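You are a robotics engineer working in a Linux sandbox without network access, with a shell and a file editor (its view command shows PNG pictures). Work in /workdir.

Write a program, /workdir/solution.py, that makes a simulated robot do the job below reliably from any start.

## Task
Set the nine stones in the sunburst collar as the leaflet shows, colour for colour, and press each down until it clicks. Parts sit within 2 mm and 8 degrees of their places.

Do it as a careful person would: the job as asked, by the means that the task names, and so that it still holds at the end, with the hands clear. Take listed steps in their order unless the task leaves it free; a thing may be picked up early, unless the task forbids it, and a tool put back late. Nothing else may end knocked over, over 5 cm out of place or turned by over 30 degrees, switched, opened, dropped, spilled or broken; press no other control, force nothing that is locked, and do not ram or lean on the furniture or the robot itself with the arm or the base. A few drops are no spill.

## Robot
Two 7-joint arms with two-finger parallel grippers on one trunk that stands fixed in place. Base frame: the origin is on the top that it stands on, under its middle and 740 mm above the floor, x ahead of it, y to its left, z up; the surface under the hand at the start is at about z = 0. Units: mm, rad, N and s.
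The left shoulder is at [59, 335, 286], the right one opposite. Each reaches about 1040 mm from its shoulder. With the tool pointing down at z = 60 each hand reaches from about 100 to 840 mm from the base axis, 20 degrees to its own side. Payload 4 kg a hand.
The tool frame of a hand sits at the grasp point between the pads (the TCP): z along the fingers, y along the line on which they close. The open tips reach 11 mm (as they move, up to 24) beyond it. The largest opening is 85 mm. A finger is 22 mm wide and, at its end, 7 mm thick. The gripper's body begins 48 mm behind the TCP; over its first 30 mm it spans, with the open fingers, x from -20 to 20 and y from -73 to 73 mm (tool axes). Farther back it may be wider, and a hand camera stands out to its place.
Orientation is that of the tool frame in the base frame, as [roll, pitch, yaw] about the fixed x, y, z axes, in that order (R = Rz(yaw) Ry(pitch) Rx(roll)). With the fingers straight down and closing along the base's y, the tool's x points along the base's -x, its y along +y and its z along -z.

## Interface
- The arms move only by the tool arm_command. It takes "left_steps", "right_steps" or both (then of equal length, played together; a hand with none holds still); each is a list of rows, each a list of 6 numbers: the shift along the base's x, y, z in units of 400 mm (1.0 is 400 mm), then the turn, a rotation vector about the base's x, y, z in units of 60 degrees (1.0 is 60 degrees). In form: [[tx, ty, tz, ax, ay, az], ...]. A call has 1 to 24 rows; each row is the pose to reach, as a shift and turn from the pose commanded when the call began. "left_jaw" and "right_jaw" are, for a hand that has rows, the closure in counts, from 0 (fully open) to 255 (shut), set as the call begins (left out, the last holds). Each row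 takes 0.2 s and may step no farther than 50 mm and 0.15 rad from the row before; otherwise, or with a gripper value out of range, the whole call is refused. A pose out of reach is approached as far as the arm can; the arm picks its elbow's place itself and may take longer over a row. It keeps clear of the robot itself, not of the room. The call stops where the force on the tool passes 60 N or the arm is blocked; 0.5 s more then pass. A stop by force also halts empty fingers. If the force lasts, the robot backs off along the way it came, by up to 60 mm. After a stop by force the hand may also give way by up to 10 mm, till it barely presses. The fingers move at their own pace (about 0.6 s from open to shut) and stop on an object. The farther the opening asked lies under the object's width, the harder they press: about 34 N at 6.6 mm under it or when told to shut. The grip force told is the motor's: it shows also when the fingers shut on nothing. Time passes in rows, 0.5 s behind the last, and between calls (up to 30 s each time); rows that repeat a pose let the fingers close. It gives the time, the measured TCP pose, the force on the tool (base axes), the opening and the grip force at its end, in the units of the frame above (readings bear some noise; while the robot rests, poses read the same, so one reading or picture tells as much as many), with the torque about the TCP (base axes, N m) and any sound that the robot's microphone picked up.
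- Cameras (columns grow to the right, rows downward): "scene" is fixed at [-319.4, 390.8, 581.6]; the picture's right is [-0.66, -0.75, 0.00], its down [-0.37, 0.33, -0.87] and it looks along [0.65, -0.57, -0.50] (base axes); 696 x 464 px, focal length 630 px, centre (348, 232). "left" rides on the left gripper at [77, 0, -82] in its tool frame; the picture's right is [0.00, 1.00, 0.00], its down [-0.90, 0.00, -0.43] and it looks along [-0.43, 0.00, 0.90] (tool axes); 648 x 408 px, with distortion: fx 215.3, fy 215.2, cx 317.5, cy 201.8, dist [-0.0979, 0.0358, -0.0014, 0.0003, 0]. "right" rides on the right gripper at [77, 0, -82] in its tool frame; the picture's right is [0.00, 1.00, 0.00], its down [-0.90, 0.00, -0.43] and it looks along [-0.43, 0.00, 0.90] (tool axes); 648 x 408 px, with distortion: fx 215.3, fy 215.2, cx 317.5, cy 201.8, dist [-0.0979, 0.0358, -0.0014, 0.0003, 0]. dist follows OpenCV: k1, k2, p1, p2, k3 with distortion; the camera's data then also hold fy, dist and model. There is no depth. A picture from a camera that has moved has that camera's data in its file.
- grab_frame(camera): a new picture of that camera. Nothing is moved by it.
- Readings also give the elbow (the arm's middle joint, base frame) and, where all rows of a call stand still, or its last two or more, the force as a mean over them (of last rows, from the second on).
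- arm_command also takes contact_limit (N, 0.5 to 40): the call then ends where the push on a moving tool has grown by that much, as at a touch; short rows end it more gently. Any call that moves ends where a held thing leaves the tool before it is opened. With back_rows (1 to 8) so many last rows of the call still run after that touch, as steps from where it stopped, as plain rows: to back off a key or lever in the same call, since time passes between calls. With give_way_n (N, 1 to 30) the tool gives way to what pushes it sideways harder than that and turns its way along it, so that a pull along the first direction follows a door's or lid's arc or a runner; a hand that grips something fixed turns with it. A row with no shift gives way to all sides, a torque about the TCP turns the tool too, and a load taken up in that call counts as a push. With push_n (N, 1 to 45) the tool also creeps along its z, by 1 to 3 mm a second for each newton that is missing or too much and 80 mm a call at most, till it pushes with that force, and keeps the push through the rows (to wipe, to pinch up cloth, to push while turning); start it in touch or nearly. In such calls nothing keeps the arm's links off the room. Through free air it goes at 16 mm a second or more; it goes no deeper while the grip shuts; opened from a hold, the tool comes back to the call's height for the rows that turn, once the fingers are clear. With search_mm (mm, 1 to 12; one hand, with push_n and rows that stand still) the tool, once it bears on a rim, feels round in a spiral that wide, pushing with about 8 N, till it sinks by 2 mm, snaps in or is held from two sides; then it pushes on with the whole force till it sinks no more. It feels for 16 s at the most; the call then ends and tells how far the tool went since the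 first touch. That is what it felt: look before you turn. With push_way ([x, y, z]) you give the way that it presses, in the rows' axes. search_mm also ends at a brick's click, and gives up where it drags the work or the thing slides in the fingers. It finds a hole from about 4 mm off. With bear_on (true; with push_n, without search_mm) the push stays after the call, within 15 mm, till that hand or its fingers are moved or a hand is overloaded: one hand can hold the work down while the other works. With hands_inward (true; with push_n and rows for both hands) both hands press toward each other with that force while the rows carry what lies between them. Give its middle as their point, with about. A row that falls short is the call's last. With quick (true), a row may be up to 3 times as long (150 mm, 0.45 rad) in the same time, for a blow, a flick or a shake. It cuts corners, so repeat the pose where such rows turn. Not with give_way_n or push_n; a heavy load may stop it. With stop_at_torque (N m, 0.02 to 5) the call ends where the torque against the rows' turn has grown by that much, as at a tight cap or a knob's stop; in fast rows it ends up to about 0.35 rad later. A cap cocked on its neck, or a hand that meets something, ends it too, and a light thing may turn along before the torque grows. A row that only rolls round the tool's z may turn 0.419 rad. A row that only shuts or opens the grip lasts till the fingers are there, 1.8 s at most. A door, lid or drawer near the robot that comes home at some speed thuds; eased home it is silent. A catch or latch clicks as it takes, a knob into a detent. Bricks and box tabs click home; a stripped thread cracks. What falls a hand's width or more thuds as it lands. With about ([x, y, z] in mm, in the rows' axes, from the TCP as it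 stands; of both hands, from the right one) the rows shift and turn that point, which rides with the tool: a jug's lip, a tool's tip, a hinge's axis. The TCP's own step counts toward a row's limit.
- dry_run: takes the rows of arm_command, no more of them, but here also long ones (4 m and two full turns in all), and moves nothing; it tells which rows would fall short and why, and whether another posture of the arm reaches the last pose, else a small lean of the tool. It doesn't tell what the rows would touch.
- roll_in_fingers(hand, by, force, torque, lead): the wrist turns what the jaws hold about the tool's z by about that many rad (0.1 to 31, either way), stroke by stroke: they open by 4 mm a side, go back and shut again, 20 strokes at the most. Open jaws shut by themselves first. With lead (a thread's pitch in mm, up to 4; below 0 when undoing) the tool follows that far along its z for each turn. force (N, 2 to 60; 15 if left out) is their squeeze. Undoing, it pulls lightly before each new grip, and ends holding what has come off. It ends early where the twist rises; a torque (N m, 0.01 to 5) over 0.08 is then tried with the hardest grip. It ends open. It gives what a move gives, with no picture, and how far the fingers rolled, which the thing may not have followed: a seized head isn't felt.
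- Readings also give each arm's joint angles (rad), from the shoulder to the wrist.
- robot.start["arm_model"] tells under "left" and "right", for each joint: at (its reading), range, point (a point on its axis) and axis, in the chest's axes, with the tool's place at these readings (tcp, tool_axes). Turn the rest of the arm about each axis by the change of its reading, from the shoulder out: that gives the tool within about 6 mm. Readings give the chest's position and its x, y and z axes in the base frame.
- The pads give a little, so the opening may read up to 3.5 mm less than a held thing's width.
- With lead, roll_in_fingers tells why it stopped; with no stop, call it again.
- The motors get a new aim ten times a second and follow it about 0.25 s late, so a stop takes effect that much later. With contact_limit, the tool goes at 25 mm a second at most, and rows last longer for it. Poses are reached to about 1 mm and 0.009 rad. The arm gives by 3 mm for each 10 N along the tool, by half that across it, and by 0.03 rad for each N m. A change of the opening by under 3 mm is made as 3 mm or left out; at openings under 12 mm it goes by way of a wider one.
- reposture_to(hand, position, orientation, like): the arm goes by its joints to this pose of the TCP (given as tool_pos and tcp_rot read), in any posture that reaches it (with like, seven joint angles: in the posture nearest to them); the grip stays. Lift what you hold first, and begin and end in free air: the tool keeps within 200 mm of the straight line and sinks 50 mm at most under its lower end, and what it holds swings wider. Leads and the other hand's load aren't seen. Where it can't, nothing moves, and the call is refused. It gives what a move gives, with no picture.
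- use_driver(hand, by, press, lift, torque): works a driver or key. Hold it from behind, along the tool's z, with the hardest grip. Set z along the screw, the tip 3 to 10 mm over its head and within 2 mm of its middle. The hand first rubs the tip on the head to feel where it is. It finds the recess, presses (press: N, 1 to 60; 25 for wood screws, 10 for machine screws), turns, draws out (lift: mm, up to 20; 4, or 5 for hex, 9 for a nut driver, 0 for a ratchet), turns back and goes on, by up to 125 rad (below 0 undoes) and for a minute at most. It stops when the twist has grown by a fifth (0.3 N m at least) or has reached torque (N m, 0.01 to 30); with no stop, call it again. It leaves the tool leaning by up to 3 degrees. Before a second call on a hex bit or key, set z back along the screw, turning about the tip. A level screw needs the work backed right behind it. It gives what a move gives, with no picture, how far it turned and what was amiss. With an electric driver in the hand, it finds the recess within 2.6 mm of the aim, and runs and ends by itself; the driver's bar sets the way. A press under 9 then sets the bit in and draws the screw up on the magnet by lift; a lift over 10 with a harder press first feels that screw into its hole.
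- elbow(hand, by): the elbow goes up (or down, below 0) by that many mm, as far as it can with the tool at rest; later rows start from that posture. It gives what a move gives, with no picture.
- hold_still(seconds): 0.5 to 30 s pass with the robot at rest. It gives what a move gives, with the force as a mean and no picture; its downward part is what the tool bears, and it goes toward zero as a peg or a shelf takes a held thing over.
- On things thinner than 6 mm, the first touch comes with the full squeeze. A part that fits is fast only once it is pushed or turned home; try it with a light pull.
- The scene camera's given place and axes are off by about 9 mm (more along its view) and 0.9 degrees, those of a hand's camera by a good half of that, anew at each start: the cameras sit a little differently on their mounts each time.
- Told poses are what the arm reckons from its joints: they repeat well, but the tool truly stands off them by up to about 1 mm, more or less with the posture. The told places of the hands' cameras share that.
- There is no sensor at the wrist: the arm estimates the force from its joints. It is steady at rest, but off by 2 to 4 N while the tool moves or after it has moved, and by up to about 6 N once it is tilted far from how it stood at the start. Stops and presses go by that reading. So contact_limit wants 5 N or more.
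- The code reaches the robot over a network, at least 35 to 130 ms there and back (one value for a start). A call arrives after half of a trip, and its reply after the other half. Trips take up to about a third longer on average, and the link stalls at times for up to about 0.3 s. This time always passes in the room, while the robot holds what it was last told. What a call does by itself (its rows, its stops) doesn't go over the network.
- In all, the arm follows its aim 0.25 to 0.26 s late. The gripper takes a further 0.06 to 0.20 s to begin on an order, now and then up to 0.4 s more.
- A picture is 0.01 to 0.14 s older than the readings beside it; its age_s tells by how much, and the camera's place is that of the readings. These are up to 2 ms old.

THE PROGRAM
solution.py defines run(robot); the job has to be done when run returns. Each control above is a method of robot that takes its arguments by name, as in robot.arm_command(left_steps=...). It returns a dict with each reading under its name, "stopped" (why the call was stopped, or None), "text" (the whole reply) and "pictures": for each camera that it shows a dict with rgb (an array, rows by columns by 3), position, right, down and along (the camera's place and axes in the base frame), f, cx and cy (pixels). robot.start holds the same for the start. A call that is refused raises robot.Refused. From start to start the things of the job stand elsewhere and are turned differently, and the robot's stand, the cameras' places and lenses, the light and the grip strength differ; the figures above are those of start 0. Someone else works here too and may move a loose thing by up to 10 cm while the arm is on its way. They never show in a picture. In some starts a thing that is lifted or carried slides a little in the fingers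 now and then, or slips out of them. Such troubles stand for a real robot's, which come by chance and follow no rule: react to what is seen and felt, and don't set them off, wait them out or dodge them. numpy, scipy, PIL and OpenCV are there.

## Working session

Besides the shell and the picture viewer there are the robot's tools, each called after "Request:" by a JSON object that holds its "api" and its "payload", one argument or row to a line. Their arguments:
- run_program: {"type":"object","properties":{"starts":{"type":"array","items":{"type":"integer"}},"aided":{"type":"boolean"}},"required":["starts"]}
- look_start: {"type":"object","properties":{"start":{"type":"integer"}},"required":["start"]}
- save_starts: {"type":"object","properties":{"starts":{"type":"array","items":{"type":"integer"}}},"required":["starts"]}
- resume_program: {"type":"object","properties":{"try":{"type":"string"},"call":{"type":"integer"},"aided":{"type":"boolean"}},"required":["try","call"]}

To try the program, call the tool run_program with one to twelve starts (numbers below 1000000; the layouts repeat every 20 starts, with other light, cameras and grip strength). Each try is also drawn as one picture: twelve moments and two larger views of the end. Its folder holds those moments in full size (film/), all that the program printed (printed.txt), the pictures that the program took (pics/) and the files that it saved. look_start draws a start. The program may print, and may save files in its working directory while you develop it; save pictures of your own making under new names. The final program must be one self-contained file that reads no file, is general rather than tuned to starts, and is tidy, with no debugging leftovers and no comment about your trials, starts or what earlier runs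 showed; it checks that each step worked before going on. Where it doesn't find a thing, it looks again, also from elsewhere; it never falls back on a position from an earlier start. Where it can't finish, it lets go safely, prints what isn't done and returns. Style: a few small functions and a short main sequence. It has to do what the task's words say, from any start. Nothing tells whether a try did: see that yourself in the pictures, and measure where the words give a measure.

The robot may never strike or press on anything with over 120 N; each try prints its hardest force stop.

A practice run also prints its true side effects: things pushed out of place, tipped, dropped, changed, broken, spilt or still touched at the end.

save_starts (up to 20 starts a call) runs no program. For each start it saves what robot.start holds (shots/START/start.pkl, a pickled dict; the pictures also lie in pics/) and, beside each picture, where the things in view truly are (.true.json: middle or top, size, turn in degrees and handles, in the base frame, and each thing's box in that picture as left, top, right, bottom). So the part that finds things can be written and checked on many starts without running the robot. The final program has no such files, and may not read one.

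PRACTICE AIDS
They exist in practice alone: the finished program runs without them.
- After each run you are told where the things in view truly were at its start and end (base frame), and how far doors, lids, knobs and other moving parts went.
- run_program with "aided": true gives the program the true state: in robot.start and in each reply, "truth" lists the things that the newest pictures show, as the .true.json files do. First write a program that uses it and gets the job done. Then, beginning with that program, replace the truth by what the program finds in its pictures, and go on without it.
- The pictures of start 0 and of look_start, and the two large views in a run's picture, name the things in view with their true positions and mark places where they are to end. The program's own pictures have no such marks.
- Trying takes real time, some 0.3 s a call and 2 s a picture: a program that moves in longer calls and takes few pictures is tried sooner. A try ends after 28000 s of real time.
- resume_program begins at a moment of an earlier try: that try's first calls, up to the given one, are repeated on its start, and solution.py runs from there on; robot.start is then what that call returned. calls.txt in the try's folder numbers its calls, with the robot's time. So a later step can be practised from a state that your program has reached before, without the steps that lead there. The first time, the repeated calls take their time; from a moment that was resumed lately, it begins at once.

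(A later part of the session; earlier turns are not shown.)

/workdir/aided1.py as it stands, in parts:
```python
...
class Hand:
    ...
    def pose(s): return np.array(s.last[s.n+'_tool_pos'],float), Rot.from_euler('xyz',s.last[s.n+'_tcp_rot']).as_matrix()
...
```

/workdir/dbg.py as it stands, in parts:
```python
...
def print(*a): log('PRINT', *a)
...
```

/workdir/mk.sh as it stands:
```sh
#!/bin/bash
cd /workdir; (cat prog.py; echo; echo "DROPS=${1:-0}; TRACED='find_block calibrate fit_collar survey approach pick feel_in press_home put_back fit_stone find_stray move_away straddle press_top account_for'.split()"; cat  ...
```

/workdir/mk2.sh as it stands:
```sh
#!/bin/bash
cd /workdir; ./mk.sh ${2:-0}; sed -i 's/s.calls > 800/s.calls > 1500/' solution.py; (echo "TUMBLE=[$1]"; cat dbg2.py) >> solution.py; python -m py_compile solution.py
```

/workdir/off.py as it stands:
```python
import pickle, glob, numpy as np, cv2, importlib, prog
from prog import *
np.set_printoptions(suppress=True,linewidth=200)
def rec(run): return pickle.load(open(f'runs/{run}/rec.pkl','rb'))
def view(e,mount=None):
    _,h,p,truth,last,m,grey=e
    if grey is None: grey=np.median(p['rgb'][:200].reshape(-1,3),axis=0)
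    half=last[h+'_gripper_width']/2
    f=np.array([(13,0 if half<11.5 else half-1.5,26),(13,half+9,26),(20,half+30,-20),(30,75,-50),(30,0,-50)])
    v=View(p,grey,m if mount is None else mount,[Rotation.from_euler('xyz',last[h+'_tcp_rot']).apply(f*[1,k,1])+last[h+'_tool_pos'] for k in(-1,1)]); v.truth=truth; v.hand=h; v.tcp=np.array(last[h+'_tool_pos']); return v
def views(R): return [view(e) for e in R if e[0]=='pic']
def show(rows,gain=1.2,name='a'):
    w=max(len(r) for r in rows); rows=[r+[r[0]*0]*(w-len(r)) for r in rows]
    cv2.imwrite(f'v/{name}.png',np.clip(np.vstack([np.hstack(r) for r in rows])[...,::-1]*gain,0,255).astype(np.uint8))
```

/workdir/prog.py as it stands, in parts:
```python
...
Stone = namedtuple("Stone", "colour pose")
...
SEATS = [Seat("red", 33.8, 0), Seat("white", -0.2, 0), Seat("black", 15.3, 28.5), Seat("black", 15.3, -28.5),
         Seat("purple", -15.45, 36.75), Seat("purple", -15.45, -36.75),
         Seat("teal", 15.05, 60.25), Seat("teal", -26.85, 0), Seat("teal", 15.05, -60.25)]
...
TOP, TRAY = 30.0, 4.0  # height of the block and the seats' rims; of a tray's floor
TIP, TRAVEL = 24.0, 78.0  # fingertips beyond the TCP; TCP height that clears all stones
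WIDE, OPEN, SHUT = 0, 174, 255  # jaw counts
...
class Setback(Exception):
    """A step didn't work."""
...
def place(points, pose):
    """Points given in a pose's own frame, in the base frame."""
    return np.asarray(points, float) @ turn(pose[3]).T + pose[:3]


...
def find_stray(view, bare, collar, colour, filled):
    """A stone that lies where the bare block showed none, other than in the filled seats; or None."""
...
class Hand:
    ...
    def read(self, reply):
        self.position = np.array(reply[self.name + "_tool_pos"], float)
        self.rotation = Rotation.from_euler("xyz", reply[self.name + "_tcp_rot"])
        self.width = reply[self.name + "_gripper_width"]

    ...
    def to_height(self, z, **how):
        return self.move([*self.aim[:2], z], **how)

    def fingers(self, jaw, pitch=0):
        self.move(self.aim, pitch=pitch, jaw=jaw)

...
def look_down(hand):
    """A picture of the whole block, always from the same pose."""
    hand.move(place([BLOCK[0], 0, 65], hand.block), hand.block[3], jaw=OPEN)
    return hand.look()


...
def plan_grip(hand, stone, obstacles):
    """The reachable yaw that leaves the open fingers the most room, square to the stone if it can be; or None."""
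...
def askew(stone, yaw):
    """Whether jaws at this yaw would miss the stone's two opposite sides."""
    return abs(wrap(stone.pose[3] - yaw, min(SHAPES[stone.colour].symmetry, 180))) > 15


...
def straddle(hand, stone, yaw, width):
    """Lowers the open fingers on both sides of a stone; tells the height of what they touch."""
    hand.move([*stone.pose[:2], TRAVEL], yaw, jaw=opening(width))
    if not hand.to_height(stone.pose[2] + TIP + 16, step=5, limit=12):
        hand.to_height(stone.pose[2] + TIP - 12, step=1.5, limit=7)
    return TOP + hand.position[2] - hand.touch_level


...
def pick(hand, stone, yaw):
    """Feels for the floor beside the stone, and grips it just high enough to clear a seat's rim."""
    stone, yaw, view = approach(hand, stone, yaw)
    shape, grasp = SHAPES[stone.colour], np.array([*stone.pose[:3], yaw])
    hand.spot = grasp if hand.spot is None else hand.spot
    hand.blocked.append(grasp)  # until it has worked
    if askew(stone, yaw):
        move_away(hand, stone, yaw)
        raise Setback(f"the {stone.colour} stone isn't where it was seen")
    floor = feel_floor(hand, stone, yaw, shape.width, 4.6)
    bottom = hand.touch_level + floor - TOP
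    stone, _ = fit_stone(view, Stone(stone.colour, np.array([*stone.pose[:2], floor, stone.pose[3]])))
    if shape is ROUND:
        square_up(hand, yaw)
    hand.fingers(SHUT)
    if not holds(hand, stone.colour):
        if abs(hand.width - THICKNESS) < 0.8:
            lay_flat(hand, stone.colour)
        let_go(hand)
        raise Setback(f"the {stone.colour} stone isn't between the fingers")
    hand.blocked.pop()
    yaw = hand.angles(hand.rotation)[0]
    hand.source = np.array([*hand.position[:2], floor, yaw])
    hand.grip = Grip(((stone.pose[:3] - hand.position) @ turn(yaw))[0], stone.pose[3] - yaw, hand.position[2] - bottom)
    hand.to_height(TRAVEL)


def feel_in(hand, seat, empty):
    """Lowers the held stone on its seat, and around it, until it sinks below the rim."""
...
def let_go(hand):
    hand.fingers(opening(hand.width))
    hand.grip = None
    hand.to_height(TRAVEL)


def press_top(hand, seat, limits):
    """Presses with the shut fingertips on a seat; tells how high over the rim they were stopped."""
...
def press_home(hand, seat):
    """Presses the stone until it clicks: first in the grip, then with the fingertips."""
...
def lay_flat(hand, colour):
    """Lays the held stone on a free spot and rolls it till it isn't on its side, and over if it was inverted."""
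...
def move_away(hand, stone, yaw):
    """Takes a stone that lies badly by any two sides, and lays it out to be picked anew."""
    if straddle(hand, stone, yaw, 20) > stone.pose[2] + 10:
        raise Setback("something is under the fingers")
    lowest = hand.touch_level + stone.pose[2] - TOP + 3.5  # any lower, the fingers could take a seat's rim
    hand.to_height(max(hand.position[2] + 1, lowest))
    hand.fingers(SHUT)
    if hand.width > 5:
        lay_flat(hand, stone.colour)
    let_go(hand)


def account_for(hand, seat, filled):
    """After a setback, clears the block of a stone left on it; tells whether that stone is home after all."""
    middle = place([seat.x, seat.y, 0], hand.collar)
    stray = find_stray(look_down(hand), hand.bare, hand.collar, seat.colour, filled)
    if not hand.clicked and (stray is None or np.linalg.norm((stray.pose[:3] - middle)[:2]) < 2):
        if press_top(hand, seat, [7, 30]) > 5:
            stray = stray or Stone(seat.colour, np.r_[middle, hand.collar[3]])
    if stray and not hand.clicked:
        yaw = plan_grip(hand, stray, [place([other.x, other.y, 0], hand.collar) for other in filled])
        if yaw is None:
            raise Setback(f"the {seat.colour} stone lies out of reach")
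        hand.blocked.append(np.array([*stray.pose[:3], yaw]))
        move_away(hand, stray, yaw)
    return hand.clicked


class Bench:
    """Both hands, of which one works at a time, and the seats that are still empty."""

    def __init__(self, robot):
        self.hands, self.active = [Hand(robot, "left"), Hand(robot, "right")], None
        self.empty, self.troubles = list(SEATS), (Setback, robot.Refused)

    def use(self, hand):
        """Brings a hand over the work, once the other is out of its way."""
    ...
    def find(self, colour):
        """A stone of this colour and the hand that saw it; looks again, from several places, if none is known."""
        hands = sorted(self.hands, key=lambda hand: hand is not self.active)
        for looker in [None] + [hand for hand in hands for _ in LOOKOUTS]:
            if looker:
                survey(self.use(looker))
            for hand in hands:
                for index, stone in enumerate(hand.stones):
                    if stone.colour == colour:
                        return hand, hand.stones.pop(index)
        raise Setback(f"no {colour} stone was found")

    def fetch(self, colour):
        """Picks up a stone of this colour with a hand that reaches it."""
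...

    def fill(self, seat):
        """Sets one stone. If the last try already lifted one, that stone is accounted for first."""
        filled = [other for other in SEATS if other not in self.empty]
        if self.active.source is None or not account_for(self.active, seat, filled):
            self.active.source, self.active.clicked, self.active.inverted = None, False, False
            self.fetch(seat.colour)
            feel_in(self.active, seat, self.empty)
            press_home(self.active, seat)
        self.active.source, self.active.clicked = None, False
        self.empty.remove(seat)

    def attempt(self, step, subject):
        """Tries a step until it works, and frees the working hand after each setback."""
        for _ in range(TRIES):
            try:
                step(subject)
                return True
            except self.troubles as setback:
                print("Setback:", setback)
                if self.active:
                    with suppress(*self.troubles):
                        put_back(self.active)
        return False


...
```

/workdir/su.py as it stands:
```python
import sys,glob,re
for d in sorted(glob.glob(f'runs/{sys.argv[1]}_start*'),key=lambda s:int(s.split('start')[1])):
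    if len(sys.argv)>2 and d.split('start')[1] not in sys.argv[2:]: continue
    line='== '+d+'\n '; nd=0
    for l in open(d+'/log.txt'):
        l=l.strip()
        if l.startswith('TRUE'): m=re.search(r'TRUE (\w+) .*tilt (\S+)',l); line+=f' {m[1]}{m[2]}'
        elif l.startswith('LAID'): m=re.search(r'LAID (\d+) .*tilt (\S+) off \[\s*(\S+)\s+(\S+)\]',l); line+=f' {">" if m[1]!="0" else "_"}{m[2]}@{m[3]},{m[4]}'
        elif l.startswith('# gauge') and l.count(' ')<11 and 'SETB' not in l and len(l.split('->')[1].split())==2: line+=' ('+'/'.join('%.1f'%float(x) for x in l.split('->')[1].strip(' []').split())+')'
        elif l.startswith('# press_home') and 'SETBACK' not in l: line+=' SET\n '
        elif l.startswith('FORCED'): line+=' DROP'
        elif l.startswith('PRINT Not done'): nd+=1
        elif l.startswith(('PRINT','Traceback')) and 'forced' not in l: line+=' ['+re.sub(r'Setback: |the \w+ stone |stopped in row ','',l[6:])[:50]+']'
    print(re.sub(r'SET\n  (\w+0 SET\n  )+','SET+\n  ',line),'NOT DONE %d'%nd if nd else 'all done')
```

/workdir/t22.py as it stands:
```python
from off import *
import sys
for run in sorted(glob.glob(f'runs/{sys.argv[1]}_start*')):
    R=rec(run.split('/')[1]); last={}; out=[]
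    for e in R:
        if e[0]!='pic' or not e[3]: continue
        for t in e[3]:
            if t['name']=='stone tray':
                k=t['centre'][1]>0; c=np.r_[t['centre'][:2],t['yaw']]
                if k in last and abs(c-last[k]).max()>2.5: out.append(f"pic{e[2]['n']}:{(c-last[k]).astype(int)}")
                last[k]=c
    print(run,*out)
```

View /workdir/v/a.png

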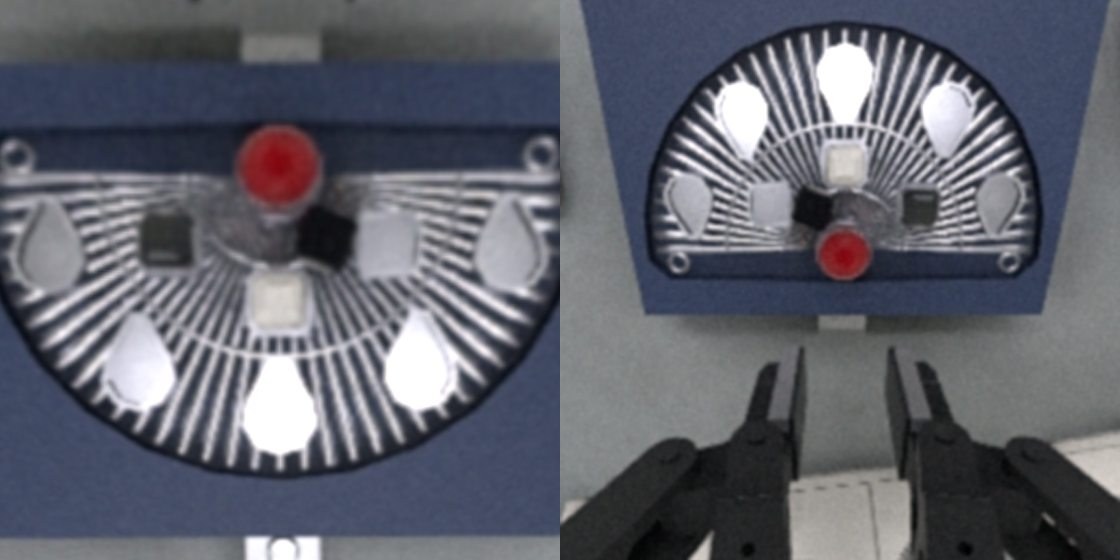

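```bash
cd /workdir && cp prog.py prog_v3.py && python - <<'E'
s=open('prog.py').read()
a='''    if straddle(hand, stone, yaw, 20) > stone.pose[2] + 10:
        raise Setback("something is under the fingers")
    lowest = hand.touch_level + stone.pose[2] - TOP + 3.5  # any lower, the fingers could take a seat's rim
    hand.to_height(max(hand.position[2] + 1, lowest))
    hand.fingers(SHUT)
    if hand.width > 5:
        lay_flat(hand, stone.colour)
    let_go(hand)
'''
b='''    hand.blocked.append(np.array([*stone.pose[:3], yaw]))  # until it has worked
    if straddle(hand, stone, yaw, 20) < stone.pose[2] + 9:
        lowest = hand.touch_level + stone.pose[2] - TOP + 3.5  # any lower, the fingers could take a seat's rim
        hand.to_height(max(hand.position[2] + 1, lowest))
        hand.fingers(SHUT)
        if hand.width > 5:
            lay_flat(hand, stone.colour)
        let_go(hand)
    hand.to_height(TRAVEL)
'''
assert a in s; s=s.replace(a,b)
a='''    hand.blocked.append(grasp)  # until it has worked
    if askew(stone, yaw):
        move_away(hand, stone, yaw)
        raise Setback(f"the {stone.colour} stone isn't where it was seen")
'''
b='''    if askew(stone, yaw):
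        move_away(hand, stone, yaw)
        raise Setback(f"the fingers don't get around the {stone.colour} stone")
    hand.blocked.append(grasp)  # until it has worked
'''
assert a in s; s=s.replace(a,b)
a=s[s.index('def account_for'):s.index('class Bench')]
b='''def account_for(hand, seat, filled):
    """Looks for a missing stone on the block and clears it away; tells whether that stone is home after all."""
    middle = place([seat.x, seat.y, 0], hand.collar)
    for _ in range(3):
        stray = find_stray(look_down(hand), hand.bare, hand.collar, seat.colour, filled)
        if not hand.clicked and (stray is None or np.linalg.norm((stray.pose[:3] - middle)[:2]) < 2):
            if press_top(hand, seat, [7, 30]) > 5:
                stray = stray or Stone(seat.colour, np.r_[middle, hand.collar[3]])
        if hand.clicked or not stray:
            break
        yaw = plan_grip(hand, stray, [place([other.x, other.y, 0], hand.collar) for other in filled])
        if yaw is not None:
            move_away(hand, stray, yaw)
    return hand.clicked


'''
s=s.replace(a,b)
a='''        self.empty, self.troubles = list(SEATS), (Setback, robot.Refused)
'''
b=a+'''        self.missing = False  # the stone in work may lie on the block
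'''
assert a in s; s=s.replace(a,b)
a='''        raise Setback(f"no {colour} stone was found")
'''
s=s.replace(a,'        self.missing = True\n'+a)
a=s[s.index('    def fill(self, seat)'):s.index('    def attempt(')]
b='''    def fill(self, seat):
        """Sets one stone. If an earlier try has lost one, that stone is accounted for first."""
        filled = [other for other in SEATS if other not in self.empty]
        self.missing |= self.active.source is not None
        if not (self.missing and account_for(self.active, seat, filled)):
            self.active.source, self.active.inverted = None, False
            self.fetch(seat.colour)
            feel_in(self.active, seat, self.empty)
            press_home(self.active, seat)
        self.active.source, self.active.clicked, self.missing = None, False, False
        self.empty.remove(seat)

'''
s=s.replace(a,b)
open('prog.py','w').write(s)
E
grep -n "clicked" prog.py
```

```text
328:        self.clicked = self.inverted = False  # what pressing the stone in work has shown
332:        self.clicked |= "snap" in str(reply.get("heard"))
391:        return self.grip and self.width > 5 and not self.clicked
604:        if hand.clicked or hand.position[2] < rim - 2.1:
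625:        if hand.clicked or height < 5:
632:    if not hand.clicked:
635:    if not hand.clicked:
637:    if not hand.clicked:
706:        if not hand.clicked and (stray is None or np.linalg.norm((stray.pose[:3] - middle)[:2]) < 2):
709:        if hand.clicked or not stray:
714:    return hand.clicked
769:        self.active.source, self.active.clicked, self.missing = None, False, False
```

```bash
cd /workdir && python - <<'E'
s=open('prog.py').read()
a=s[s.index('    def fill(self, seat)'):s.index('    def attempt(')]
b='''    def fill(self, seat):
        """Sets one stone. If the last try lost it or found none, the block is searched first."""
        filled = [other for other in SEATS if other not in self.empty]
        missing, self.missing = self.missing or self.active.source is not None, False
        if not (missing and account_for(self.active, seat, filled)):
            self.active.source, self.active.clicked, self.active.inverted = None, False, False
            self.fetch(seat.colour)
            feel_in(self.active, seat, self.empty)
            press_home(self.active, seat)
        self.active.source, self.active.clicked = None, False
        self.empty.remove(seat)

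'''
s=s.replace(a,b)
s=s.replace("        self.missing = False  # the stone in work may lie on the block\n","        self.missing = False  # the last try found no stone\n")
open('prog.py','w').write(s)
E
awk 'length>120' prog.py; ./mk2.sh "" 2
```

```text
(no output)
```

Request:
{"api": "run_program", "payload": {
  "starts": [421,422,423,424,425,426,429,430],
  "aided": true
}}

```text
start 421: the program ran to its end; ended at 667 s after 466 calls; force stops 0; side effects: none; picture: runs/033_start421/film.png
truly, at the start (base frame, mm): round stone middle [271.0, 194.0, 10.0], turned -127.0 degrees; square stone middle [235.0, -169.0, 10.0], turned -129.0 degrees; square stone middle [173.0, 211.0, 10.0], turned -70.0 degrees; square stone middle [137.0, -149.0, 10.0], turned -93.0 degrees; drop stone middle [148.0, -101.0, 10.0], turned -118.0 degrees; drop stone middle [232.0, 251.0, 10.0], turned -104.0 degrees; drop stone middle [197.0, -108.0, 10.0], turned -73.0 degrees; drop stone middle [187.0, -158.0, 10.0], turned -78.0 degrees; drop stone middle [183.0, 261.0, 10.0], turned -79.0 degrees; collar leaflet middle [521.0, 37.0, 133.0], turned -94.0 degrees; stone tray middle [226.0, 227.0, 5.0], turned -100.0 degrees; spare stone middle [222.0, 202.0, 10.0], turned -115.0 degrees; sunburst collar middle [261.0, 45.0, 27.0], turned -90.0 degrees; spare stone middle [248.0, -119.0, 10.0], turned -82.0 degrees; stone tray middle [191.0, -134.0, 5.0], turned -102.0 degrees; spare bead middle [315.0, -281.0, 11.0], turned -90.0 degrees
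truly, at the end (base frame, mm): round stone middle [295.0, 44.0, 33.0], turned -119.0 degrees; square stone middle [276.0, 16.0, 33.0], turned 179.0 degrees; square stone middle [261.0, 45.0, 33.0], turned -92.0 degrees; square stone middle [277.0, 73.0, 33.0], turned -91.0 degrees; drop stone middle [275.0, -15.0, 33.0], turned -90.0 degrees; drop stone middle [245.0, 9.0, 33.0], turned -89.0 degrees; drop stone middle [234.0, 45.0, 33.0], turned -91.0 degrees; drop stone middle [246.0, 82.0, 33.0], turned -91.0 degrees; drop stone middle [277.0, 105.0, 33.0], turned -92.0 degrees; charm bar middle [260.0, -442.0, 94.0], turned -90.0 degrees; sunburst collar middle [261.0, 45.0, 27.0], turned -91.0 degrees; collar leaflet middle [521.0, 37.0, 133.0], turned -94.0 degrees; barrel bead middle [265.0, -551.0, 10.0], turned -90.0 degrees; spare stone middle [255.0, -121.0, 10.0], turned -81.0 degrees; bead tray middle [265.0, -575.0, 5.0], turned -90.0 degrees; charm leaflet middle [509.0, -440.0, 133.0], turned -90.0 degrees

start 422: the program ran to its end; ended at 593 s after 390 calls; force stops 0; side effects: none; picture: runs/033_start422/film.png
truly, at the start (base frame, mm): round stone middle [361.0, 125.0, 10.0], turned -129.0 degrees; square stone middle [382.0, -262.0, 10.0], turned -106.0 degrees; square stone middle [263.0, 145.0, 10.0], turned -72.0 degrees; square stone middle [283.0, -281.0, 10.0], turned -70.0 degrees; drop stone middle [275.0, -233.0, 10.0], turned -95.0 degrees; drop stone middle [323.0, 183.0, 10.0], turned -106.0 degrees; drop stone middle [324.0, -221.0, 10.0], turned -51.0 degrees; drop stone middle [333.0, -270.0, 10.0], turned -55.0 degrees; drop stone middle [274.0, 195.0, 10.0], turned -81.0 degrees; collar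 leaflet middle [572.0, 38.0, 133.0], turned -94.0 degrees; spare stone middle [375.0, -212.0, 10.0], turned -59.0 degrees; sunburst collar middle [311.0, -55.0, 27.0], turned -90.0 degrees; stone tray middle [317.0, 159.0, 5.0], turned -102.0 degrees; spare stone middle [312.0, 135.0, 10.0], turned -117.0 degrees; stone tray middle [328.0, -247.0, 5.0], turned -79.0 degrees; spare bead middle [365.0, -381.0, 11.0], turned -90.0 degrees
truly, at the end (base frame, mm): round stone middle [345.0, -55.0, 33.0], turned -123.0 degrees; square stone middle [366.0, -149.0, 6.0], turned -90.0 degrees; square stone middle [311.0, -55.0, 33.0], turned -90.0 degrees; square stone middle [327.0, -26.0, 33.0], turned -90.0 degrees; drop stone middle [275.0, -233.0, 10.0], turned -95.0 degrees; drop stone middle [323.0, 183.0, 10.0], turned -106.0 degrees; drop stone middle [324.0, -221.0, 10.0], turned -51.0 degrees; drop stone middle [333.0, -271.0, 10.0], turned -55.0 degrees; drop stone middle [274.0, 195.0, 10.0], turned -81.0 degrees; charm bar middle [310.0, -542.0, 94.0], turned -90.0 degrees; sunburst collar middle [311.0, -55.0, 27.0], turned -91.0 degrees; barrel bead middle [265.0, -429.0, 10.0], turned -90.0 degrees; spare bead middle [315.0, -429.0, 10.0], turned -90.0 degrees; spare stone middle [312.0, 135.0, 10.0], turned -117.0 degrees; collar leaflet middle [572.0, 38.0, 133.0], turned -94.0 degrees; drum bead middle [265.0, -381.0, 12.0], turned -90.0 degrees

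start 423: the program ran to its end; ended at 700 s after 466 calls; force stops 0; side effects: none; picture: runs/033_start423/film.png
truly, at the start (base frame, mm): round stone middle [360.0, 166.0, 10.0], turned -108.0 degrees; square stone middle [405.0, -231.0, 10.0], turned -116.0 degrees; square stone middle [262.0, 149.0, 10.0], turned -50.0 degrees; square stone middle [305.0, -233.0, 10.0], turned -80.0 degrees; drop stone middle [305.0, -183.0, 10.0], turned -105.0 degrees; drop stone middle [304.0, 206.0, 10.0], turned -84.0 degrees; drop stone middle [355.0, -180.0, 10.0], turned -61.0 degrees; drop stone middle [356.0, -230.0, 10.0], turned -65.0 degrees; drop stone middle [254.0, 199.0, 10.0], turned -60.0 degrees; collar leaflet middle [590.0, 90.0, 133.0], turned -99.0 degrees; spare stone middle [407.0, -180.0, 10.0], turned -69.0 degrees; stone tray middle [307.0, 182.0, 5.0], turned -80.0 degrees; spare stone middle [311.0, 157.0, 10.0], turned -95.0 degrees; stone tray middle [355.0, -207.0, 5.0], turned -89.0 degrees; sunburst collar middle [311.0, -5.0, 27.0], turned -90.0 degrees; spare bead middle [365.0, -331.0, 11.0], turned -90.0 degrees
truly, at the end (base frame, mm): round stone middle [344.0, -5.0, 33.0], turned -123.0 degrees; square stone middle [326.0, 24.0, 33.0], turned -92.0 degrees; square stone middle [310.0, -4.0, 33.0], turned 90.0 degrees; square stone middle [325.0, -33.0, 33.0], turned -90.0 degrees; drop stone middle [284.0, -4.0, 33.0], turned -91.0 degrees; drop stone middle [295.0, -41.0, 33.0], turned -92.0 degrees; drop stone middle [327.0, 55.0, 33.0], turned -92.0 degrees; drop stone middle [296.0, 32.0, 33.0], turned -91.0 degrees; drop stone middle [325.0, -65.0, 33.0], turned -90.0 degrees; sunburst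 collar middle [311.0, -5.0, 27.0], turned -91.0 degrees; spare stone middle [313.0, 161.0, 10.0], turned -95.0 degrees; collar leaflet middle [590.0, 90.0, 133.0], turned -99.0 degrees; spare stone middle [408.0, -182.0, 10.0], turned -69.0 degrees; stone tray middle [309.0, 185.0, 5.0], turned -80.0 degrees; polishing cloth middle [209.0, 653.0, 16.0], its own corners [[124.0, 687.0, 1.0], [104.0, 605.0, 2.0], [274.0, 655.0, 1.0], [245.0, 778.0, 1.0]], 32% lying open; stone tray middle [356.0, -209.0, 5.0], turned -89.0 degrees

start 424: the program ran to its end; ended at 497 s after 340 calls; force stops 0; side effects: none; picture: runs/033_start424/film.png
truly, at the start (base frame, mm): round stone middle [324.0, 127.0, 10.0], turned -118.0 degrees; square stone middle [297.0, -265.0, 10.0], turned -111.0 degrees; square stone middle [224.0, 128.0, 10.0], turned -60.0 degrees; square stone middle [198.0, -276.0, 10.0], turned -74.0 degrees; drop stone middle [194.0, -227.0, 10.0], turned -99.0 degrees; drop stone middle [276.0, 177.0, 10.0], turned -94.0 degrees; drop stone middle [243.0, -219.0, 10.0], turned -55.0 degrees; drop stone middle [249.0, -269.0, 10.0], turned -60.0 degrees; drop stone middle [226.0, 179.0, 10.0], turned -70.0 degrees; collar leaflet middle [521.0, 60.0, 133.0], turned -91.0 degrees; spare stone middle [274.0, 127.0, 10.0], turned -105.0 degrees; stone tray middle [275.0, 152.0, 5.0], turned -90.0 degrees; spare stone middle [295.0, -213.0, 10.0], turned -64.0 degrees; spare bead middle [315.0, -381.0, 11.0], turned -90.0 degrees; charm leaflet middle [509.0, -540.0, 133.0], turned -90.0 degrees; stone tray middle [245.0, -245.0, 5.0], turned -84.0 degrees
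truly, at the end (base frame, mm): round stone middle [294.0, -55.0, 33.0], turned -119.0 degrees; square stone middle [275.0, -27.0, 33.0], turned -89.0 degrees; square stone middle [260.0, -56.0, 33.0], turned -89.0 degrees; square stone middle [276.0, -84.0, 33.0], turned 1.0 degrees; drop stone middle [234.0, -56.0, 33.0], turned -90.0 degrees; drop stone middle [246.0, -93.0, 33.0], turned -87.0 degrees; drop stone middle [275.0, 5.0, 33.0], turned -89.0 degrees; drop stone middle [244.0, -19.0, 33.0], turned -89.0 degrees; drop stone middle [277.0, -116.0, 33.0], turned -88.0 degrees; charm bar middle [260.0, -542.0, 94.0], turned -90.0 degrees; sunburst collar middle [261.0, -56.0, 27.0], turned -89.0 degrees; collar leaflet middle [521.0, 60.0, 133.0], turned -91.0 degrees; spare bead middle [265.0, -429.0, 10.0], turned -90.0 degrees; barrel bead middle [215.0, -429.0, 10.0], turned -90.0 degrees; ring bead middle [315.0, -429.0, 8.0], turned -90.0 degrees; spare stone middle [275.0, 128.0, 10.0], turned -105.0 degrees

start 425: the program ran to its end; ended at 782 s after 536 calls; force stops 0; side effects: none; picture: runs/033_start425/film.png
truly, at the start (base frame, mm): round stone middle [284.0, 169.0, 10.0], turned -107.0 degrees; square stone middle [412.0, -201.0, 10.0], turned -113.0 degrees; square stone middle [185.0, 151.0, 10.0], turned -50.0 degrees; square stone middle [313.0, -208.0, 10.0], turned -77.0 degrees; drop stone middle [311.0, -159.0, 10.0], turned -102.0 degrees; drop stone middle [227.0, 209.0, 10.0], turned -84.0 degrees; drop stone middle [360.0, -153.0, 10.0], turned -58.0 degrees; drop stone middle [363.0, -203.0, 10.0], turned -62.0 degrees; drop stone middle [177.0, 202.0, 10.0], turned -59.0 degrees; sunburst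 collar middle [311.0, -5.0, 27.0], turned -90.0 degrees; spare stone middle [412.0, -150.0, 10.0], turned -66.0 degrees; stone tray middle [361.0, -179.0, 5.0], turned -86.0 degrees; collar leaflet middle [604.0, 41.0, 133.0], turned -90.0 degrees; spare bead middle [365.0, -331.0, 11.0], turned -90.0 degrees; ribbed bead middle [315.0, -331.0, 8.0], turned -90.0 degrees; drum bead middle [265.0, -331.0, 12.0], turned -90.0 degrees
truly, at the end (base frame, mm): round stone middle [345.0, -5.0, 33.0], turned -90.0 degrees; square stone middle [326.0, 23.0, 33.0], turned -90.0 degrees; square stone middle [311.0, -6.0, 33.0], turned -90.0 degrees; square stone middle [327.0, -34.0, 33.0], turned 1.0 degrees; drop stone middle [284.0, -6.0, 33.0], turned -90.0 degrees; drop stone middle [296.0, -42.0, 33.0], turned -89.0 degrees; drop stone middle [326.0, 55.0, 33.0], turned -91.0 degrees; drop stone middle [295.0, 31.0, 33.0], turned -90.0 degrees; drop stone middle [327.0, -66.0, 33.0], turned -92.0 degrees; sunburst collar middle [311.0, -6.0, 27.0], turned -90.0 degrees; spare stone middle [413.0, -153.0, 10.0], turned -67.0 degrees; spare stone middle [231.0, 159.0, 10.0], turned -99.0 degrees; collar leaflet middle [604.0, 41.0, 133.0], turned -90.0 degrees; stone tray middle [362.0, -182.0, 5.0], turned -87.0 degrees; polishing cloth middle [209.0, 653.0, 16.0], its own corners [[124.0, 687.0, 1.0], [104.0, 605.0, 2.0], [274.0, 655.0, 1.0], [245.0, 778.0, 1.0]], 32% lying open; stone tray middle [231.0, 190.0, 5.0], turned -79.0 degrees

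start 426: the program ran to its end; ended at 282 s after 222 calls; force stops 0; side effects: none; picture: runs/033_start426/film.png
truly, at the start (base frame, mm): round stone middle [364.0, 201.0, 10.0], turned -104.0 degrees; square stone middle [364.0, -214.0, 10.0], turned -118.0 degrees; square stone middle [267.0, 178.0, 10.0], turned -46.0 degrees; square stone middle [264.0, -213.0, 10.0], turned -82.0 degrees; drop stone middle [266.0, -164.0, 10.0], turned -107.0 degrees; drop stone middle [305.0, 238.0, 10.0], turned -80.0 degrees; drop stone middle [316.0, -162.0, 10.0], turned -62.0 degrees; drop stone middle [315.0, -212.0, 10.0], turned -67.0 degrees; drop stone middle [256.0, 228.0, 10.0], turned -56.0 degrees; collar leaflet middle [580.0, -42.0, 133.0], turned -87.0 degrees; spare stone middle [368.0, -163.0, 10.0], turned -71.0 degrees; sunburst collar middle [311.0, -5.0, 27.0], turned -90.0 degrees; stone tray middle [314.0, -189.0, 5.0], turned -91.0 degrees; spare bead middle [365.0, -331.0, 11.0], turned -90.0 degrees; spare stone middle [316.0, 190.0, 10.0], turned -91.0 degrees; stone tray middle [310.0, 214.0, 5.0], turned -76.0 degrees
truly, at the end (base frame, mm): round stone middle [345.0, -5.0, 33.0], turned -89.0 degrees; square stone middle [344.0, -108.0, 7.0], turned 37.0 degrees; square stone middle [311.0, -5.0, 33.0], turned -89.0 degrees; square stone middle [326.0, 24.0, 33.0], turned -90.0 degrees; drop stone middle [266.0, -164.0, 10.0], turned -107.0 degrees; drop stone middle [305.0, 239.0, 10.0], turned -80.0 degrees; drop stone middle [316.0, -163.0, 10.0], turned -62.0 degrees; drop stone middle [315.0, -213.0, 10.0], turned -67.0 degrees; drop stone middle [256.0, 228.0, 10.0], turned -56.0 degrees; charm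 bar middle [310.0, -492.0, 94.0], turned -90.0 degrees; sunburst collar middle [311.0, -5.0, 27.0], turned -90.0 degrees; barrel bead middle [265.0, -379.0, 10.0], turned -90.0 degrees; collar leaflet middle [580.0, -42.0, 133.0], turned -87.0 degrees; loop nut middle [265.0, -601.0, 17.0], turned -65.0 degrees; spare bead middle [315.0, -379.0, 10.0], turned -90.0 degrees; spare stone middle [368.0, -164.0, 10.0], turned -71.0 degrees

start 429: the program ran to its end; ended at 825 s after 560 calls; force stops 0; side effects: none; picture: runs/033_start429/film.png
truly, at the start (base frame, mm): round stone middle [295.0, 123.0, 10.0], turned -142.0 degrees; square stone middle [249.0, -249.0, 10.0], turned -120.0 degrees; square stone middle [204.0, 165.0, 10.0], turned -85.0 degrees; square stone middle [149.0, -244.0, 10.0], turned -84.0 degrees; drop stone middle [153.0, -195.0, 10.0], turned -109.0 degrees; drop stone middle [271.0, 189.0, 10.0], turned -119.0 degrees; drop stone middle [202.0, -195.0, 10.0], turned -64.0 degrees; drop stone middle [200.0, -245.0, 10.0], turned -69.0 degrees; drop stone middle [226.0, 211.0, 10.0], turned -94.0 degrees; collar leaflet middle [511.0, -75.0, 133.0], turned -94.0 degrees; sunburst collar middle [261.0, -55.0, 27.0], turned -90.0 degrees; spare stone middle [254.0, -198.0, 10.0], turned -73.0 degrees; stone tray middle [260.0, 167.0, 5.0], turned -115.0 degrees; spare stone middle [249.0, 144.0, 10.0], turned -130.0 degrees; stone tray middle [200.0, -221.0, 5.0], turned -93.0 degrees; spare bead middle [315.0, -381.0, 11.0], turned -90.0 degrees
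truly, at the end (base frame, mm): round stone middle [295.0, -56.0, 33.0], turned -120.0 degrees; square stone middle [276.0, -27.0, 33.0], turned -90.0 degrees; square stone middle [261.0, -56.0, 33.0], turned -90.0 degrees; square stone middle [276.0, -84.0, 33.0], turned -1.0 degrees; drop stone middle [158.0, -205.0, 10.0], turned -109.0 degrees; drop stone middle [246.0, -19.0, 33.0], turned -91.0 degrees; drop stone middle [207.0, -205.0, 10.0], turned -65.0 degrees; drop stone middle [248.0, -253.0, 10.0], turned 147.0 degrees; drop stone middle [226.0, 211.0, 10.0], turned -94.0 degrees; charm bar middle [260.0, -542.0, 94.0], turned -90.0 degrees; sunburst collar middle [261.0, -56.0, 27.0], turned -90.0 degrees; collar leaflet middle [511.0, -75.0, 133.0], turned -94.0 degrees; spare bead middle [265.0, -429.0, 10.0], turned -90.0 degrees; barrel bead middle [215.0, -429.0, 10.0], turned -90.0 degrees; ring bead middle [315.0, -429.0, 8.0], turned -90.0 degrees; bead tray middle [265.0, -405.0, 5.0], turned -90.0 degrees

start 430: the program ran to its end; ended at 781 s after 521 calls; force stops 0; side effects: none; picture: runs/033_start430/film.png
truly, at the start (base frame, mm): round stone middle [315.0, 254.0, 10.0], turned -106.0 degrees; square stone middle [374.0, -165.0, 10.0], turned -115.0 degrees; square stone middle [217.0, 234.0, 10.0], turned -48.0 degrees; square stone middle [274.0, -168.0, 10.0], turned -79.0 degrees; drop stone middle [273.0, -119.0, 10.0], turned -104.0 degrees; drop stone middle [257.0, 293.0, 10.0], turned -82.0 degrees; drop stone middle [323.0, -115.0, 10.0], turned -60.0 degrees; drop stone middle [324.0, -166.0, 10.0], turned -64.0 degrees; drop stone middle [208.0, 285.0, 10.0], turned -58.0 degrees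; collar leaflet middle [565.0, 25.0, 133.0], turned -80.0 degrees; sunburst collar middle [311.0, 45.0, 27.0], turned -90.0 degrees; spare stone middle [375.0, -114.0, 10.0], turned -68.0 degrees; stone tray middle [323.0, -142.0, 5.0], turned -88.0 degrees; stone tray middle [261.0, 269.0, 5.0], turned -78.0 degrees; spare stone middle [266.0, 244.0, 10.0], turned -93.0 degrees; polishing cloth middle [209.0, 703.0, 16.0], its own corners [[124.0, 737.0, 1.0], [104.0, 655.0, 2.0], [274.0, 705.0, 1.0], [245.0, 828.0, 1.0]], 32% lying open
truly, at the end (base frame, mm): round stone middle [345.0, 45.0, 33.0], turned -91.0 degrees; square stone middle [326.0, 73.0, 33.0], turned -90.0 degrees; square stone middle [311.0, 44.0, 33.0], turned -90.0 degrees; square stone middle [327.0, 16.0, 33.0], turned -89.0 degrees; drop stone middle [327.0, -16.0, 33.0], turned -90.0 degrees; drop stone middle [296.0, 7.0, 33.0], turned -91.0 degrees; drop stone middle [284.0, 44.0, 33.0], turned -90.0 degrees; drop stone middle [295.0, 81.0, 33.0], turned -90.0 degrees; drop stone middle [326.0, 105.0, 33.0], turned -89.0 degrees; charm bar middle [310.0, -442.0, 94.0], turned -90.0 degrees; sunburst collar middle [311.0, 44.0, 27.0], turned -90.0 degrees; collar leaflet middle [565.0, 25.0, 133.0], turned -80.0 degrees; loop nut middle [265.0, -551.0, 17.0], turned -65.0 degrees; spare stone middle [385.0, -122.0, 10.0], turned -68.0 degrees; barrel bead middle [315.0, -551.0, 10.0], turned -90.0 degrees; stone tray middle [332.0, -149.0, 5.0], turned -88.0 degrees
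```

```bash
cd /workdir && python su.py 033; python t22.py 033; grep -c leant runs/033_*/log.txt
```

```text
== runs/033_start421
  red0 SET+
  [the hand doesn't get lined up with the black stone] black0 DROP [has slipped] [the hand doesn't get lined up with the black stone] [the hand doesn't get lined up with the black stone] [the hand doesn't get lined up with the black stone] black0 _0@0,1 (17.2/17.2) [had to be laid down again] black0 SET+
  teal0 DROP [has slipped] _180@1,1 (22.2/15.6) [had to be laid down again] teal180 [doesn't click] _180@-5,1 (22.2/15.6) >90@4,4 (12.5/17.2) >0@4,2 (21.4/15.6) [had to be laid down again] teal0 SET
  teal0 SET
  all done
== runs/033_start422
  red0 SET+
  black0 DROP [has slipped] black0 SET
  [no black stone was found] [no black stone was found] [no black stone was found] [no black stone was found] [no black stone was found] [no black stone was found] [no black stone was found] [no black stone was found] [no black stone was found] [no black stone was found] NOT DONE 6
== runs/033_start423
  red0 SET
  white0 DROP [has slipped] _180@1,1 (14.0/14.0) [had to be laid down again] white180 [doesn't click] _180@2,1 (14.0/14.0) >90@4,-1 (12.4/14.0) >0@5,0 (14.0/14.0) [had to be laid down again] white0 SET+
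  teal0 DROP [has slipped] teal0 SET+
  teal90 _90@4,1 (17.2/12.0) >0@1,0 (15.6/22.3) [had to be laid down again] teal0 SET
  all done
== runs/033_start424
  red0 SET+
  purple0 DROP [has slipped] _0@1,0 (22.1/15.6) [had to be laid down again] purple0 SET
  teal0 DROP [has slipped] teal0 SET+
  teal0 SET
  all done
== runs/033_start425
  red0 SET+
  black0 DROP [has slipped] black90 _90@0,0 (14.0/12.4) >0@7,0 (14.0/14.0) [had to be laid down again] black0 SET+
  purple0 DROP [has slipped] _180@0,-4 (22.4/15.6) [had to be laid down again] purple180 [doesn't click] _180@0,0 (22.4/15.6) >90@5,-4 (12.0/17.2) >0@6,-2 (15.6/22.4) [had to be laid down again] purple0 [doesn't find its seat] _0@1,0 purple0 SET+
  teal0 SET
  all done
== runs/033_start426
  red0 SET
  white0 DROP [has slipped] black0 DROP [has slipped] black0 SET
  [the hand doesn't get lined up with the black stone] [the hand doesn't get lined up with the black stone] [the hand doesn't get lined up with the black stone] [the hand doesn't get lined up with the black stone] [the hand doesn't get lined up with the black stone] [the hand doesn't get lined up with the black stone] [the hand doesn't get lined up with the black stone] [the hand doesn't get lined up with the black stone] [the hand doesn't get lined up with the black stone] [the hand doesn't get lined up with the black stone] NOT DONE 6
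== runs/033_start429
  red0 SET+
  purple0 DROP [has slipped] _90@-5,1 (16.8/12.0) >180@0,-2 (15.6/22.3) [had to be laid down again] purple180 [doesn't click] _180@-4,1 (22.3/15.6) >90@4,4 (12.4/17.2) >0@2,4 (19.9/15.6) [had to be laid down again] purple0 [the left arm fell short] _0@-2,0 purple0 SET
  purple0 [the left arm fell short] _0@-2,1 purple0 [the left arm fell short] _0@-3,0 purple0 [the left arm fell short] _0@-3,0 purple0 [the left arm fell short] _0@-3,1 purple0 [the left arm fell short] _0@-2,0 purple0 [the left arm fell short] _0@-3,0 purple0 [the left arm fell short] _0@-4,0 purple0 [the left arm fell short] _0@-2,0 purple0 [the left arm fell short] _0@-3,0 purple0 [the left arm fell short] _0@-2,1 NOT DONE 4
== runs/033_start430
  red0 SET+
  purple0 DROP [has slipped] purple0 [doesn't find its seat] _0@0,2 purple0 SET+
  teal0 DROP [has slipped] _180@5,-4 (22.4/15.5) [had to be laid down again] teal180 [doesn't click] _180@-2,0 (22.8/15.5) >90@3,4 (12.5/17.2) >0@3,2 (15.5/21.4) [had to be laid down again] teal0 [doesn't find its seat] _0@1,1 teal0 SET
  all done
runs/033_start421 pic54:[ 6 -1  1]
runs/033_start422
runs/033_start423
runs/033_start424
runs/033_start425 pic43:[1 3 1]
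runs/033_start426
runs/033_start429 pic27:[-3  4  0] pic33:[ 3 -2  0]
runs/033_start430 pic45:[ 7 -3  0]
runs/033_start421/log.txt:0
runs/033_start422/log.txt:0
runs/033_start423/log.txt:0
runs/033_start424/log.txt:0
runs/033_start425/log.txt:0
runs/033_start426/log.txt:0
runs/033_start429/log.txt:0
runs/033_start430/log.txt:0
```

```bash
cd /workdir && L=runs/033_start429/log.txt; n=$(grep -n "fell short" $L | head -1 | cut -d: -f1); sed -n $((n-8)),$((n+2))p $L | cut -c1-330; echo ...; tail -42 $L | grep -v fit_stone | cut -c1-330 | head -28; python - <<'E'
from off import *
R=rec('033_start429')
mv=[e for e in R if e[0]=='move' and e[1]=='left']
for e in mv[::14]: print(e[3]['t'], e[3]['left_tool_pos'], np.round(e[3]['left_joint angles'],2))
E
```

```text
305 l t 442.7 [249.9, -245.8, 28.2] yaw 63.5 w 23.2 0.1 F [1.3, 1.2, 2.9] 7  TOUCH row 15 
# straddle (left (purple [249.65 -245.39 4.00 -116.65]) 63.35 15.70) -> 4.00
306 l t 443.4 [249.9, -245.8, 32.4] yaw 63.5 w 23.2 0.0 F [-0.3, 1.9, 1.7]  
# fit_stone (view35 (purple [249.65 -245.39 4.00 -116.65])) -> ((purple [249.62 -245.43 4.00 -116.46]) 28.01)
307 l t 444.6 [249.9, -245.8, 32.4] yaw 63.5 w 15.6 42.1 F [-0.1, 1.7, 1.5]  255
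308 l t 445.6 [249.4, -245.3, 78.3] yaw 63.5 w 15.6 41.8 F [1.7, 0.1, 0.8]  
# pick (left (purple [250.33 -247.56 4.00 -30.17]) -30.17) -> ([249.90 -245.80 4.00 63.52] 0.20 -179.98 4.20)
309 l t 448.7 [226.5, -61.9, 78.1] yaw 157.3 w 15.6 41.8 F [-0.5, 1.0, 1.2]   left hand out of reach, approached as far as the arm can: row 13 (row 13: the arm would meet the robot's body; short by 14.0 mm and 0.122 rad)
# feel_in SETBACK the left arm fell short
PRINT Setback: the left arm fell short
310 l t 449.4 [226.6, -62.1, 78.0] yaw 157.8 w 15.6 41.7 F [-0.3, 0.7, 0.3]  
...
537 pic 69
LAID 0 [249.0, -254.0, 10.0] tilt 0 off [-3  0]
538 l t 792.2 [251.5, -250.9, 77.8] yaw 56.1 w 23.2 0.0 F [1.0, -0.7, 0.9]  
# put_back (left) -> None
539 l t 794.5 [282.5, -304.2, 180.7] yaw -0.1 w 27.1 0.2 F [0.6, 1.2, 1.9]  174
540 pic 70
# survey (left) -> ((spare [258.62 -206.74 4.00 0.000]) (purple [249.20 -253.19 4.00 -124.62]) (teal [206.65 -203.76 4.00 27.91]) (teal [158.11 -203.29 4.00 -11.90]))
542 l t 797.4 [249.7, -253.2, 78.1] yaw 55.5 w 27.1 0.2 F [1.4, 0.6, 0.5]  174
543 pic 71
# approach (left (purple [249.20 -253.19 4.00 -124.62]) 55.38) -> ((purple [249.99 -251.88 4.00 -126.69]) 53.31 view71)
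TRUE purple [249.0, -254.0, 10.0] tilt 0 yaw 146.0 err [1.  2.1]
545 l t 799.0 [250.2, -252.3, 78.2] yaw 53.3 w 23.2 0.1 F [0.2, 0.4, 1.4]  186
546 l t 801.1 [249.9, -251.1, 43.7] yaw 53.3 w 23.2 0.1 F [-0.7, 0.7, 1.5] 12 
547 l t 804.6 [249.9, -252.1, 27.9] yaw 53.3 w 22.8 0.2 F [-1.3, 1.3, 2.4] 7  TOUCH row 15 
# straddle (left (purple [249.99 -251.88 4.00 -126.69]) 53.31 15.70) -> 3.70
548 l t 805.4 [249.8, -251.7, 32.8] yaw 53.3 w 23.2 0.1 F [0.6, -0.5, 0.7]  
549 l t 806.5 [249.7, -251.6, 32.7] yaw 53.3 w 15.6 41.5 F [0.8, -0.5, 0.5]  255
550 l t 807.5 [249.6, -251.3, 78.0] yaw 53.3 w 15.6 42.0 F [1.0, 1.2, 0.2]  
# pick (left (purple [249.20 -253.19 4.00 -124.62]) 55.38) -> ([249.70 -251.60 3.70 53.32] 0.16 -179.83 4.80)
551 l t 810.6 [229.3, -132.5, 78.2] yaw 147.9 w 15.6 41.6 F [0.5, 0.9, 1.6]   left hand out of reach, approached as far as the arm can: row 13 (row 13: the arm would meet the robot's body; short by 11.0 mm and 0.14 rad)
# feel_in SETBACK the left arm fell short
PRINT Setback: the left arm fell short
552 l t 811.4 [229.2, -131.7, 77.3] yaw 148.0 w 15.6 42.1 F [1.0, 2.4, 1.4]  
553 l t 814.3 [250.0, -251.5, 77.5] yaw 53.7 w 15.6 42.1 F [-0.5, 1.2, 1.8]  
554 l t 817.5 [249.6, -251.4, 46.2] yaw 53.8 w 15.6 41.9 F [1.0, 0.1, 1.9] 7 
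555 l t 819.9 [250.1, -251.3, 32.7] yaw 53.7 w 15.6 41.7 F [0.3, -0.1, 2.4] 7  TOUCH row 10 
556 l t 821.4 [250.1, -251.3, 32.6] yaw 53.7 w 22.8 0.1 F [0.3, -0.3, 1.5]  187
557 l t 822.3 [249.5, -251.0, 78.5] yaw 53.7 w 22.8 0.1 F [0.0, 1.4, -0.3]  
0.9 [329.0, 224.5, 339.9] [-0.38 -0.04 -0.71  1.78 -0.03  1.39  2.82]
41.8 [260.3, 479.1, 320.2] [-0.77 -0.13 -0.11  1.93 -0.01  1.34  2.23]
157.2 [276.3, -26.3, 54.7] [ 0.57  0.75 -0.68  1.92  0.7   0.73  1.47]
182.3 [277.6, -82.5, 54.5] [ 0.67  0.82 -0.67  1.75  0.67  0.82  1.48]
200.7 [245.7, -17.0, 62.0] [ 0.61  0.7  -0.68  2.    0.68  0.69  1.41]
222.0 [250.7, -247.3, 28.5] [ 1.1   1.01 -0.31  1.19  0.32  0.98  0.29]
247.1 [243.2, -247.4, 35.0] [ 1.22  0.96 -0.4   1.4   0.89  0.91  1.27]
276.1 [249.9, -247.7, 32.2] [ 0.95  1.09 -0.68  1.18  0.69  1.09  0.08]
296.8 [245.6, -17.1, 72.4] [ 0.43  0.83 -1.02  1.98  0.94  0.9   1.17]
318.8 [245.8, -17.0, 77.0] [ 0.43  0.81 -1.01  1.98  0.91  0.89  1.19]
343.0 [250.7, -247.9, 43.8] [ 0.88  1.15 -0.9   1.17  0.87  1.2   1.56]
367.3 [253.6, -228.4, 68.1] [ 0.49  1.01 -0.61  2.04  0.68 -0.47  0.35]
393.6 [250.5, -247.5, 32.4] [ 0.88  1.16 -0.89  1.18  0.88  1.18 -0.02]
419.7 [250.8, -247.2, 32.1] [ 1.46  1.01  0.45  1.21  2.7  -1.02 -0.79]
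444.6 [249.9, -245.8, 32.4] [ 1.61  1.08  0.79  1.22  2.37 -1.13 -1.88]
517.8 [249.1, -247.6, 78.5] [ 1.75  1.2   1.27  1.19  2.03 -1.45 -1.75]
545.4 [251.5, -245.9, 76.9] [ 1.6   1.01  0.78  1.19  2.45 -1.2  -1.98]
574.1 [250.8, -246.8, 32.5] [ 1.57  1.06  0.7   1.22  2.46 -1.1  -1.8 ]
602.0 [251.3, -246.6, 46.8] [ 1.56  1.03  0.67  1.21  2.5  -1.11 -1.78]
625.3 [230.1, -132.4, 78.3] [ 1.83  0.94  1.09  1.68  2.22 -1.12 -3.06]
652.3 [250.9, -248.2, 77.4] [ 1.58  1.    0.73  1.18  2.49 -1.19 -1.8 ]
680.7 [251.8, -248.4, 33.0] [ 1.57  1.06  0.7   1.2   2.47 -1.1  -1.8 ]
706.5 [251.5, -250.2, 43.5] [ 1.57  1.05  0.7   1.19  2.48 -1.12 -1.78]
734.3 [252.0, -251.0, 78.2] [ 1.62  1.04  0.83  1.16  2.4  -1.23 -2.37]
760.3 [250.5, -251.3, 77.5] [ 1.56  1.    0.69  1.16  2.52 -1.18 -1.76]
790.4 [251.1, -251.1, 31.2] [ 1.57  1.07  0.7   1.2   2.46 -1.11 -1.81]
817.5 [249.6, -251.4, 46.2] [ 1.57  1.05  0.69  1.18  2.48 -1.14 -1.79]
```

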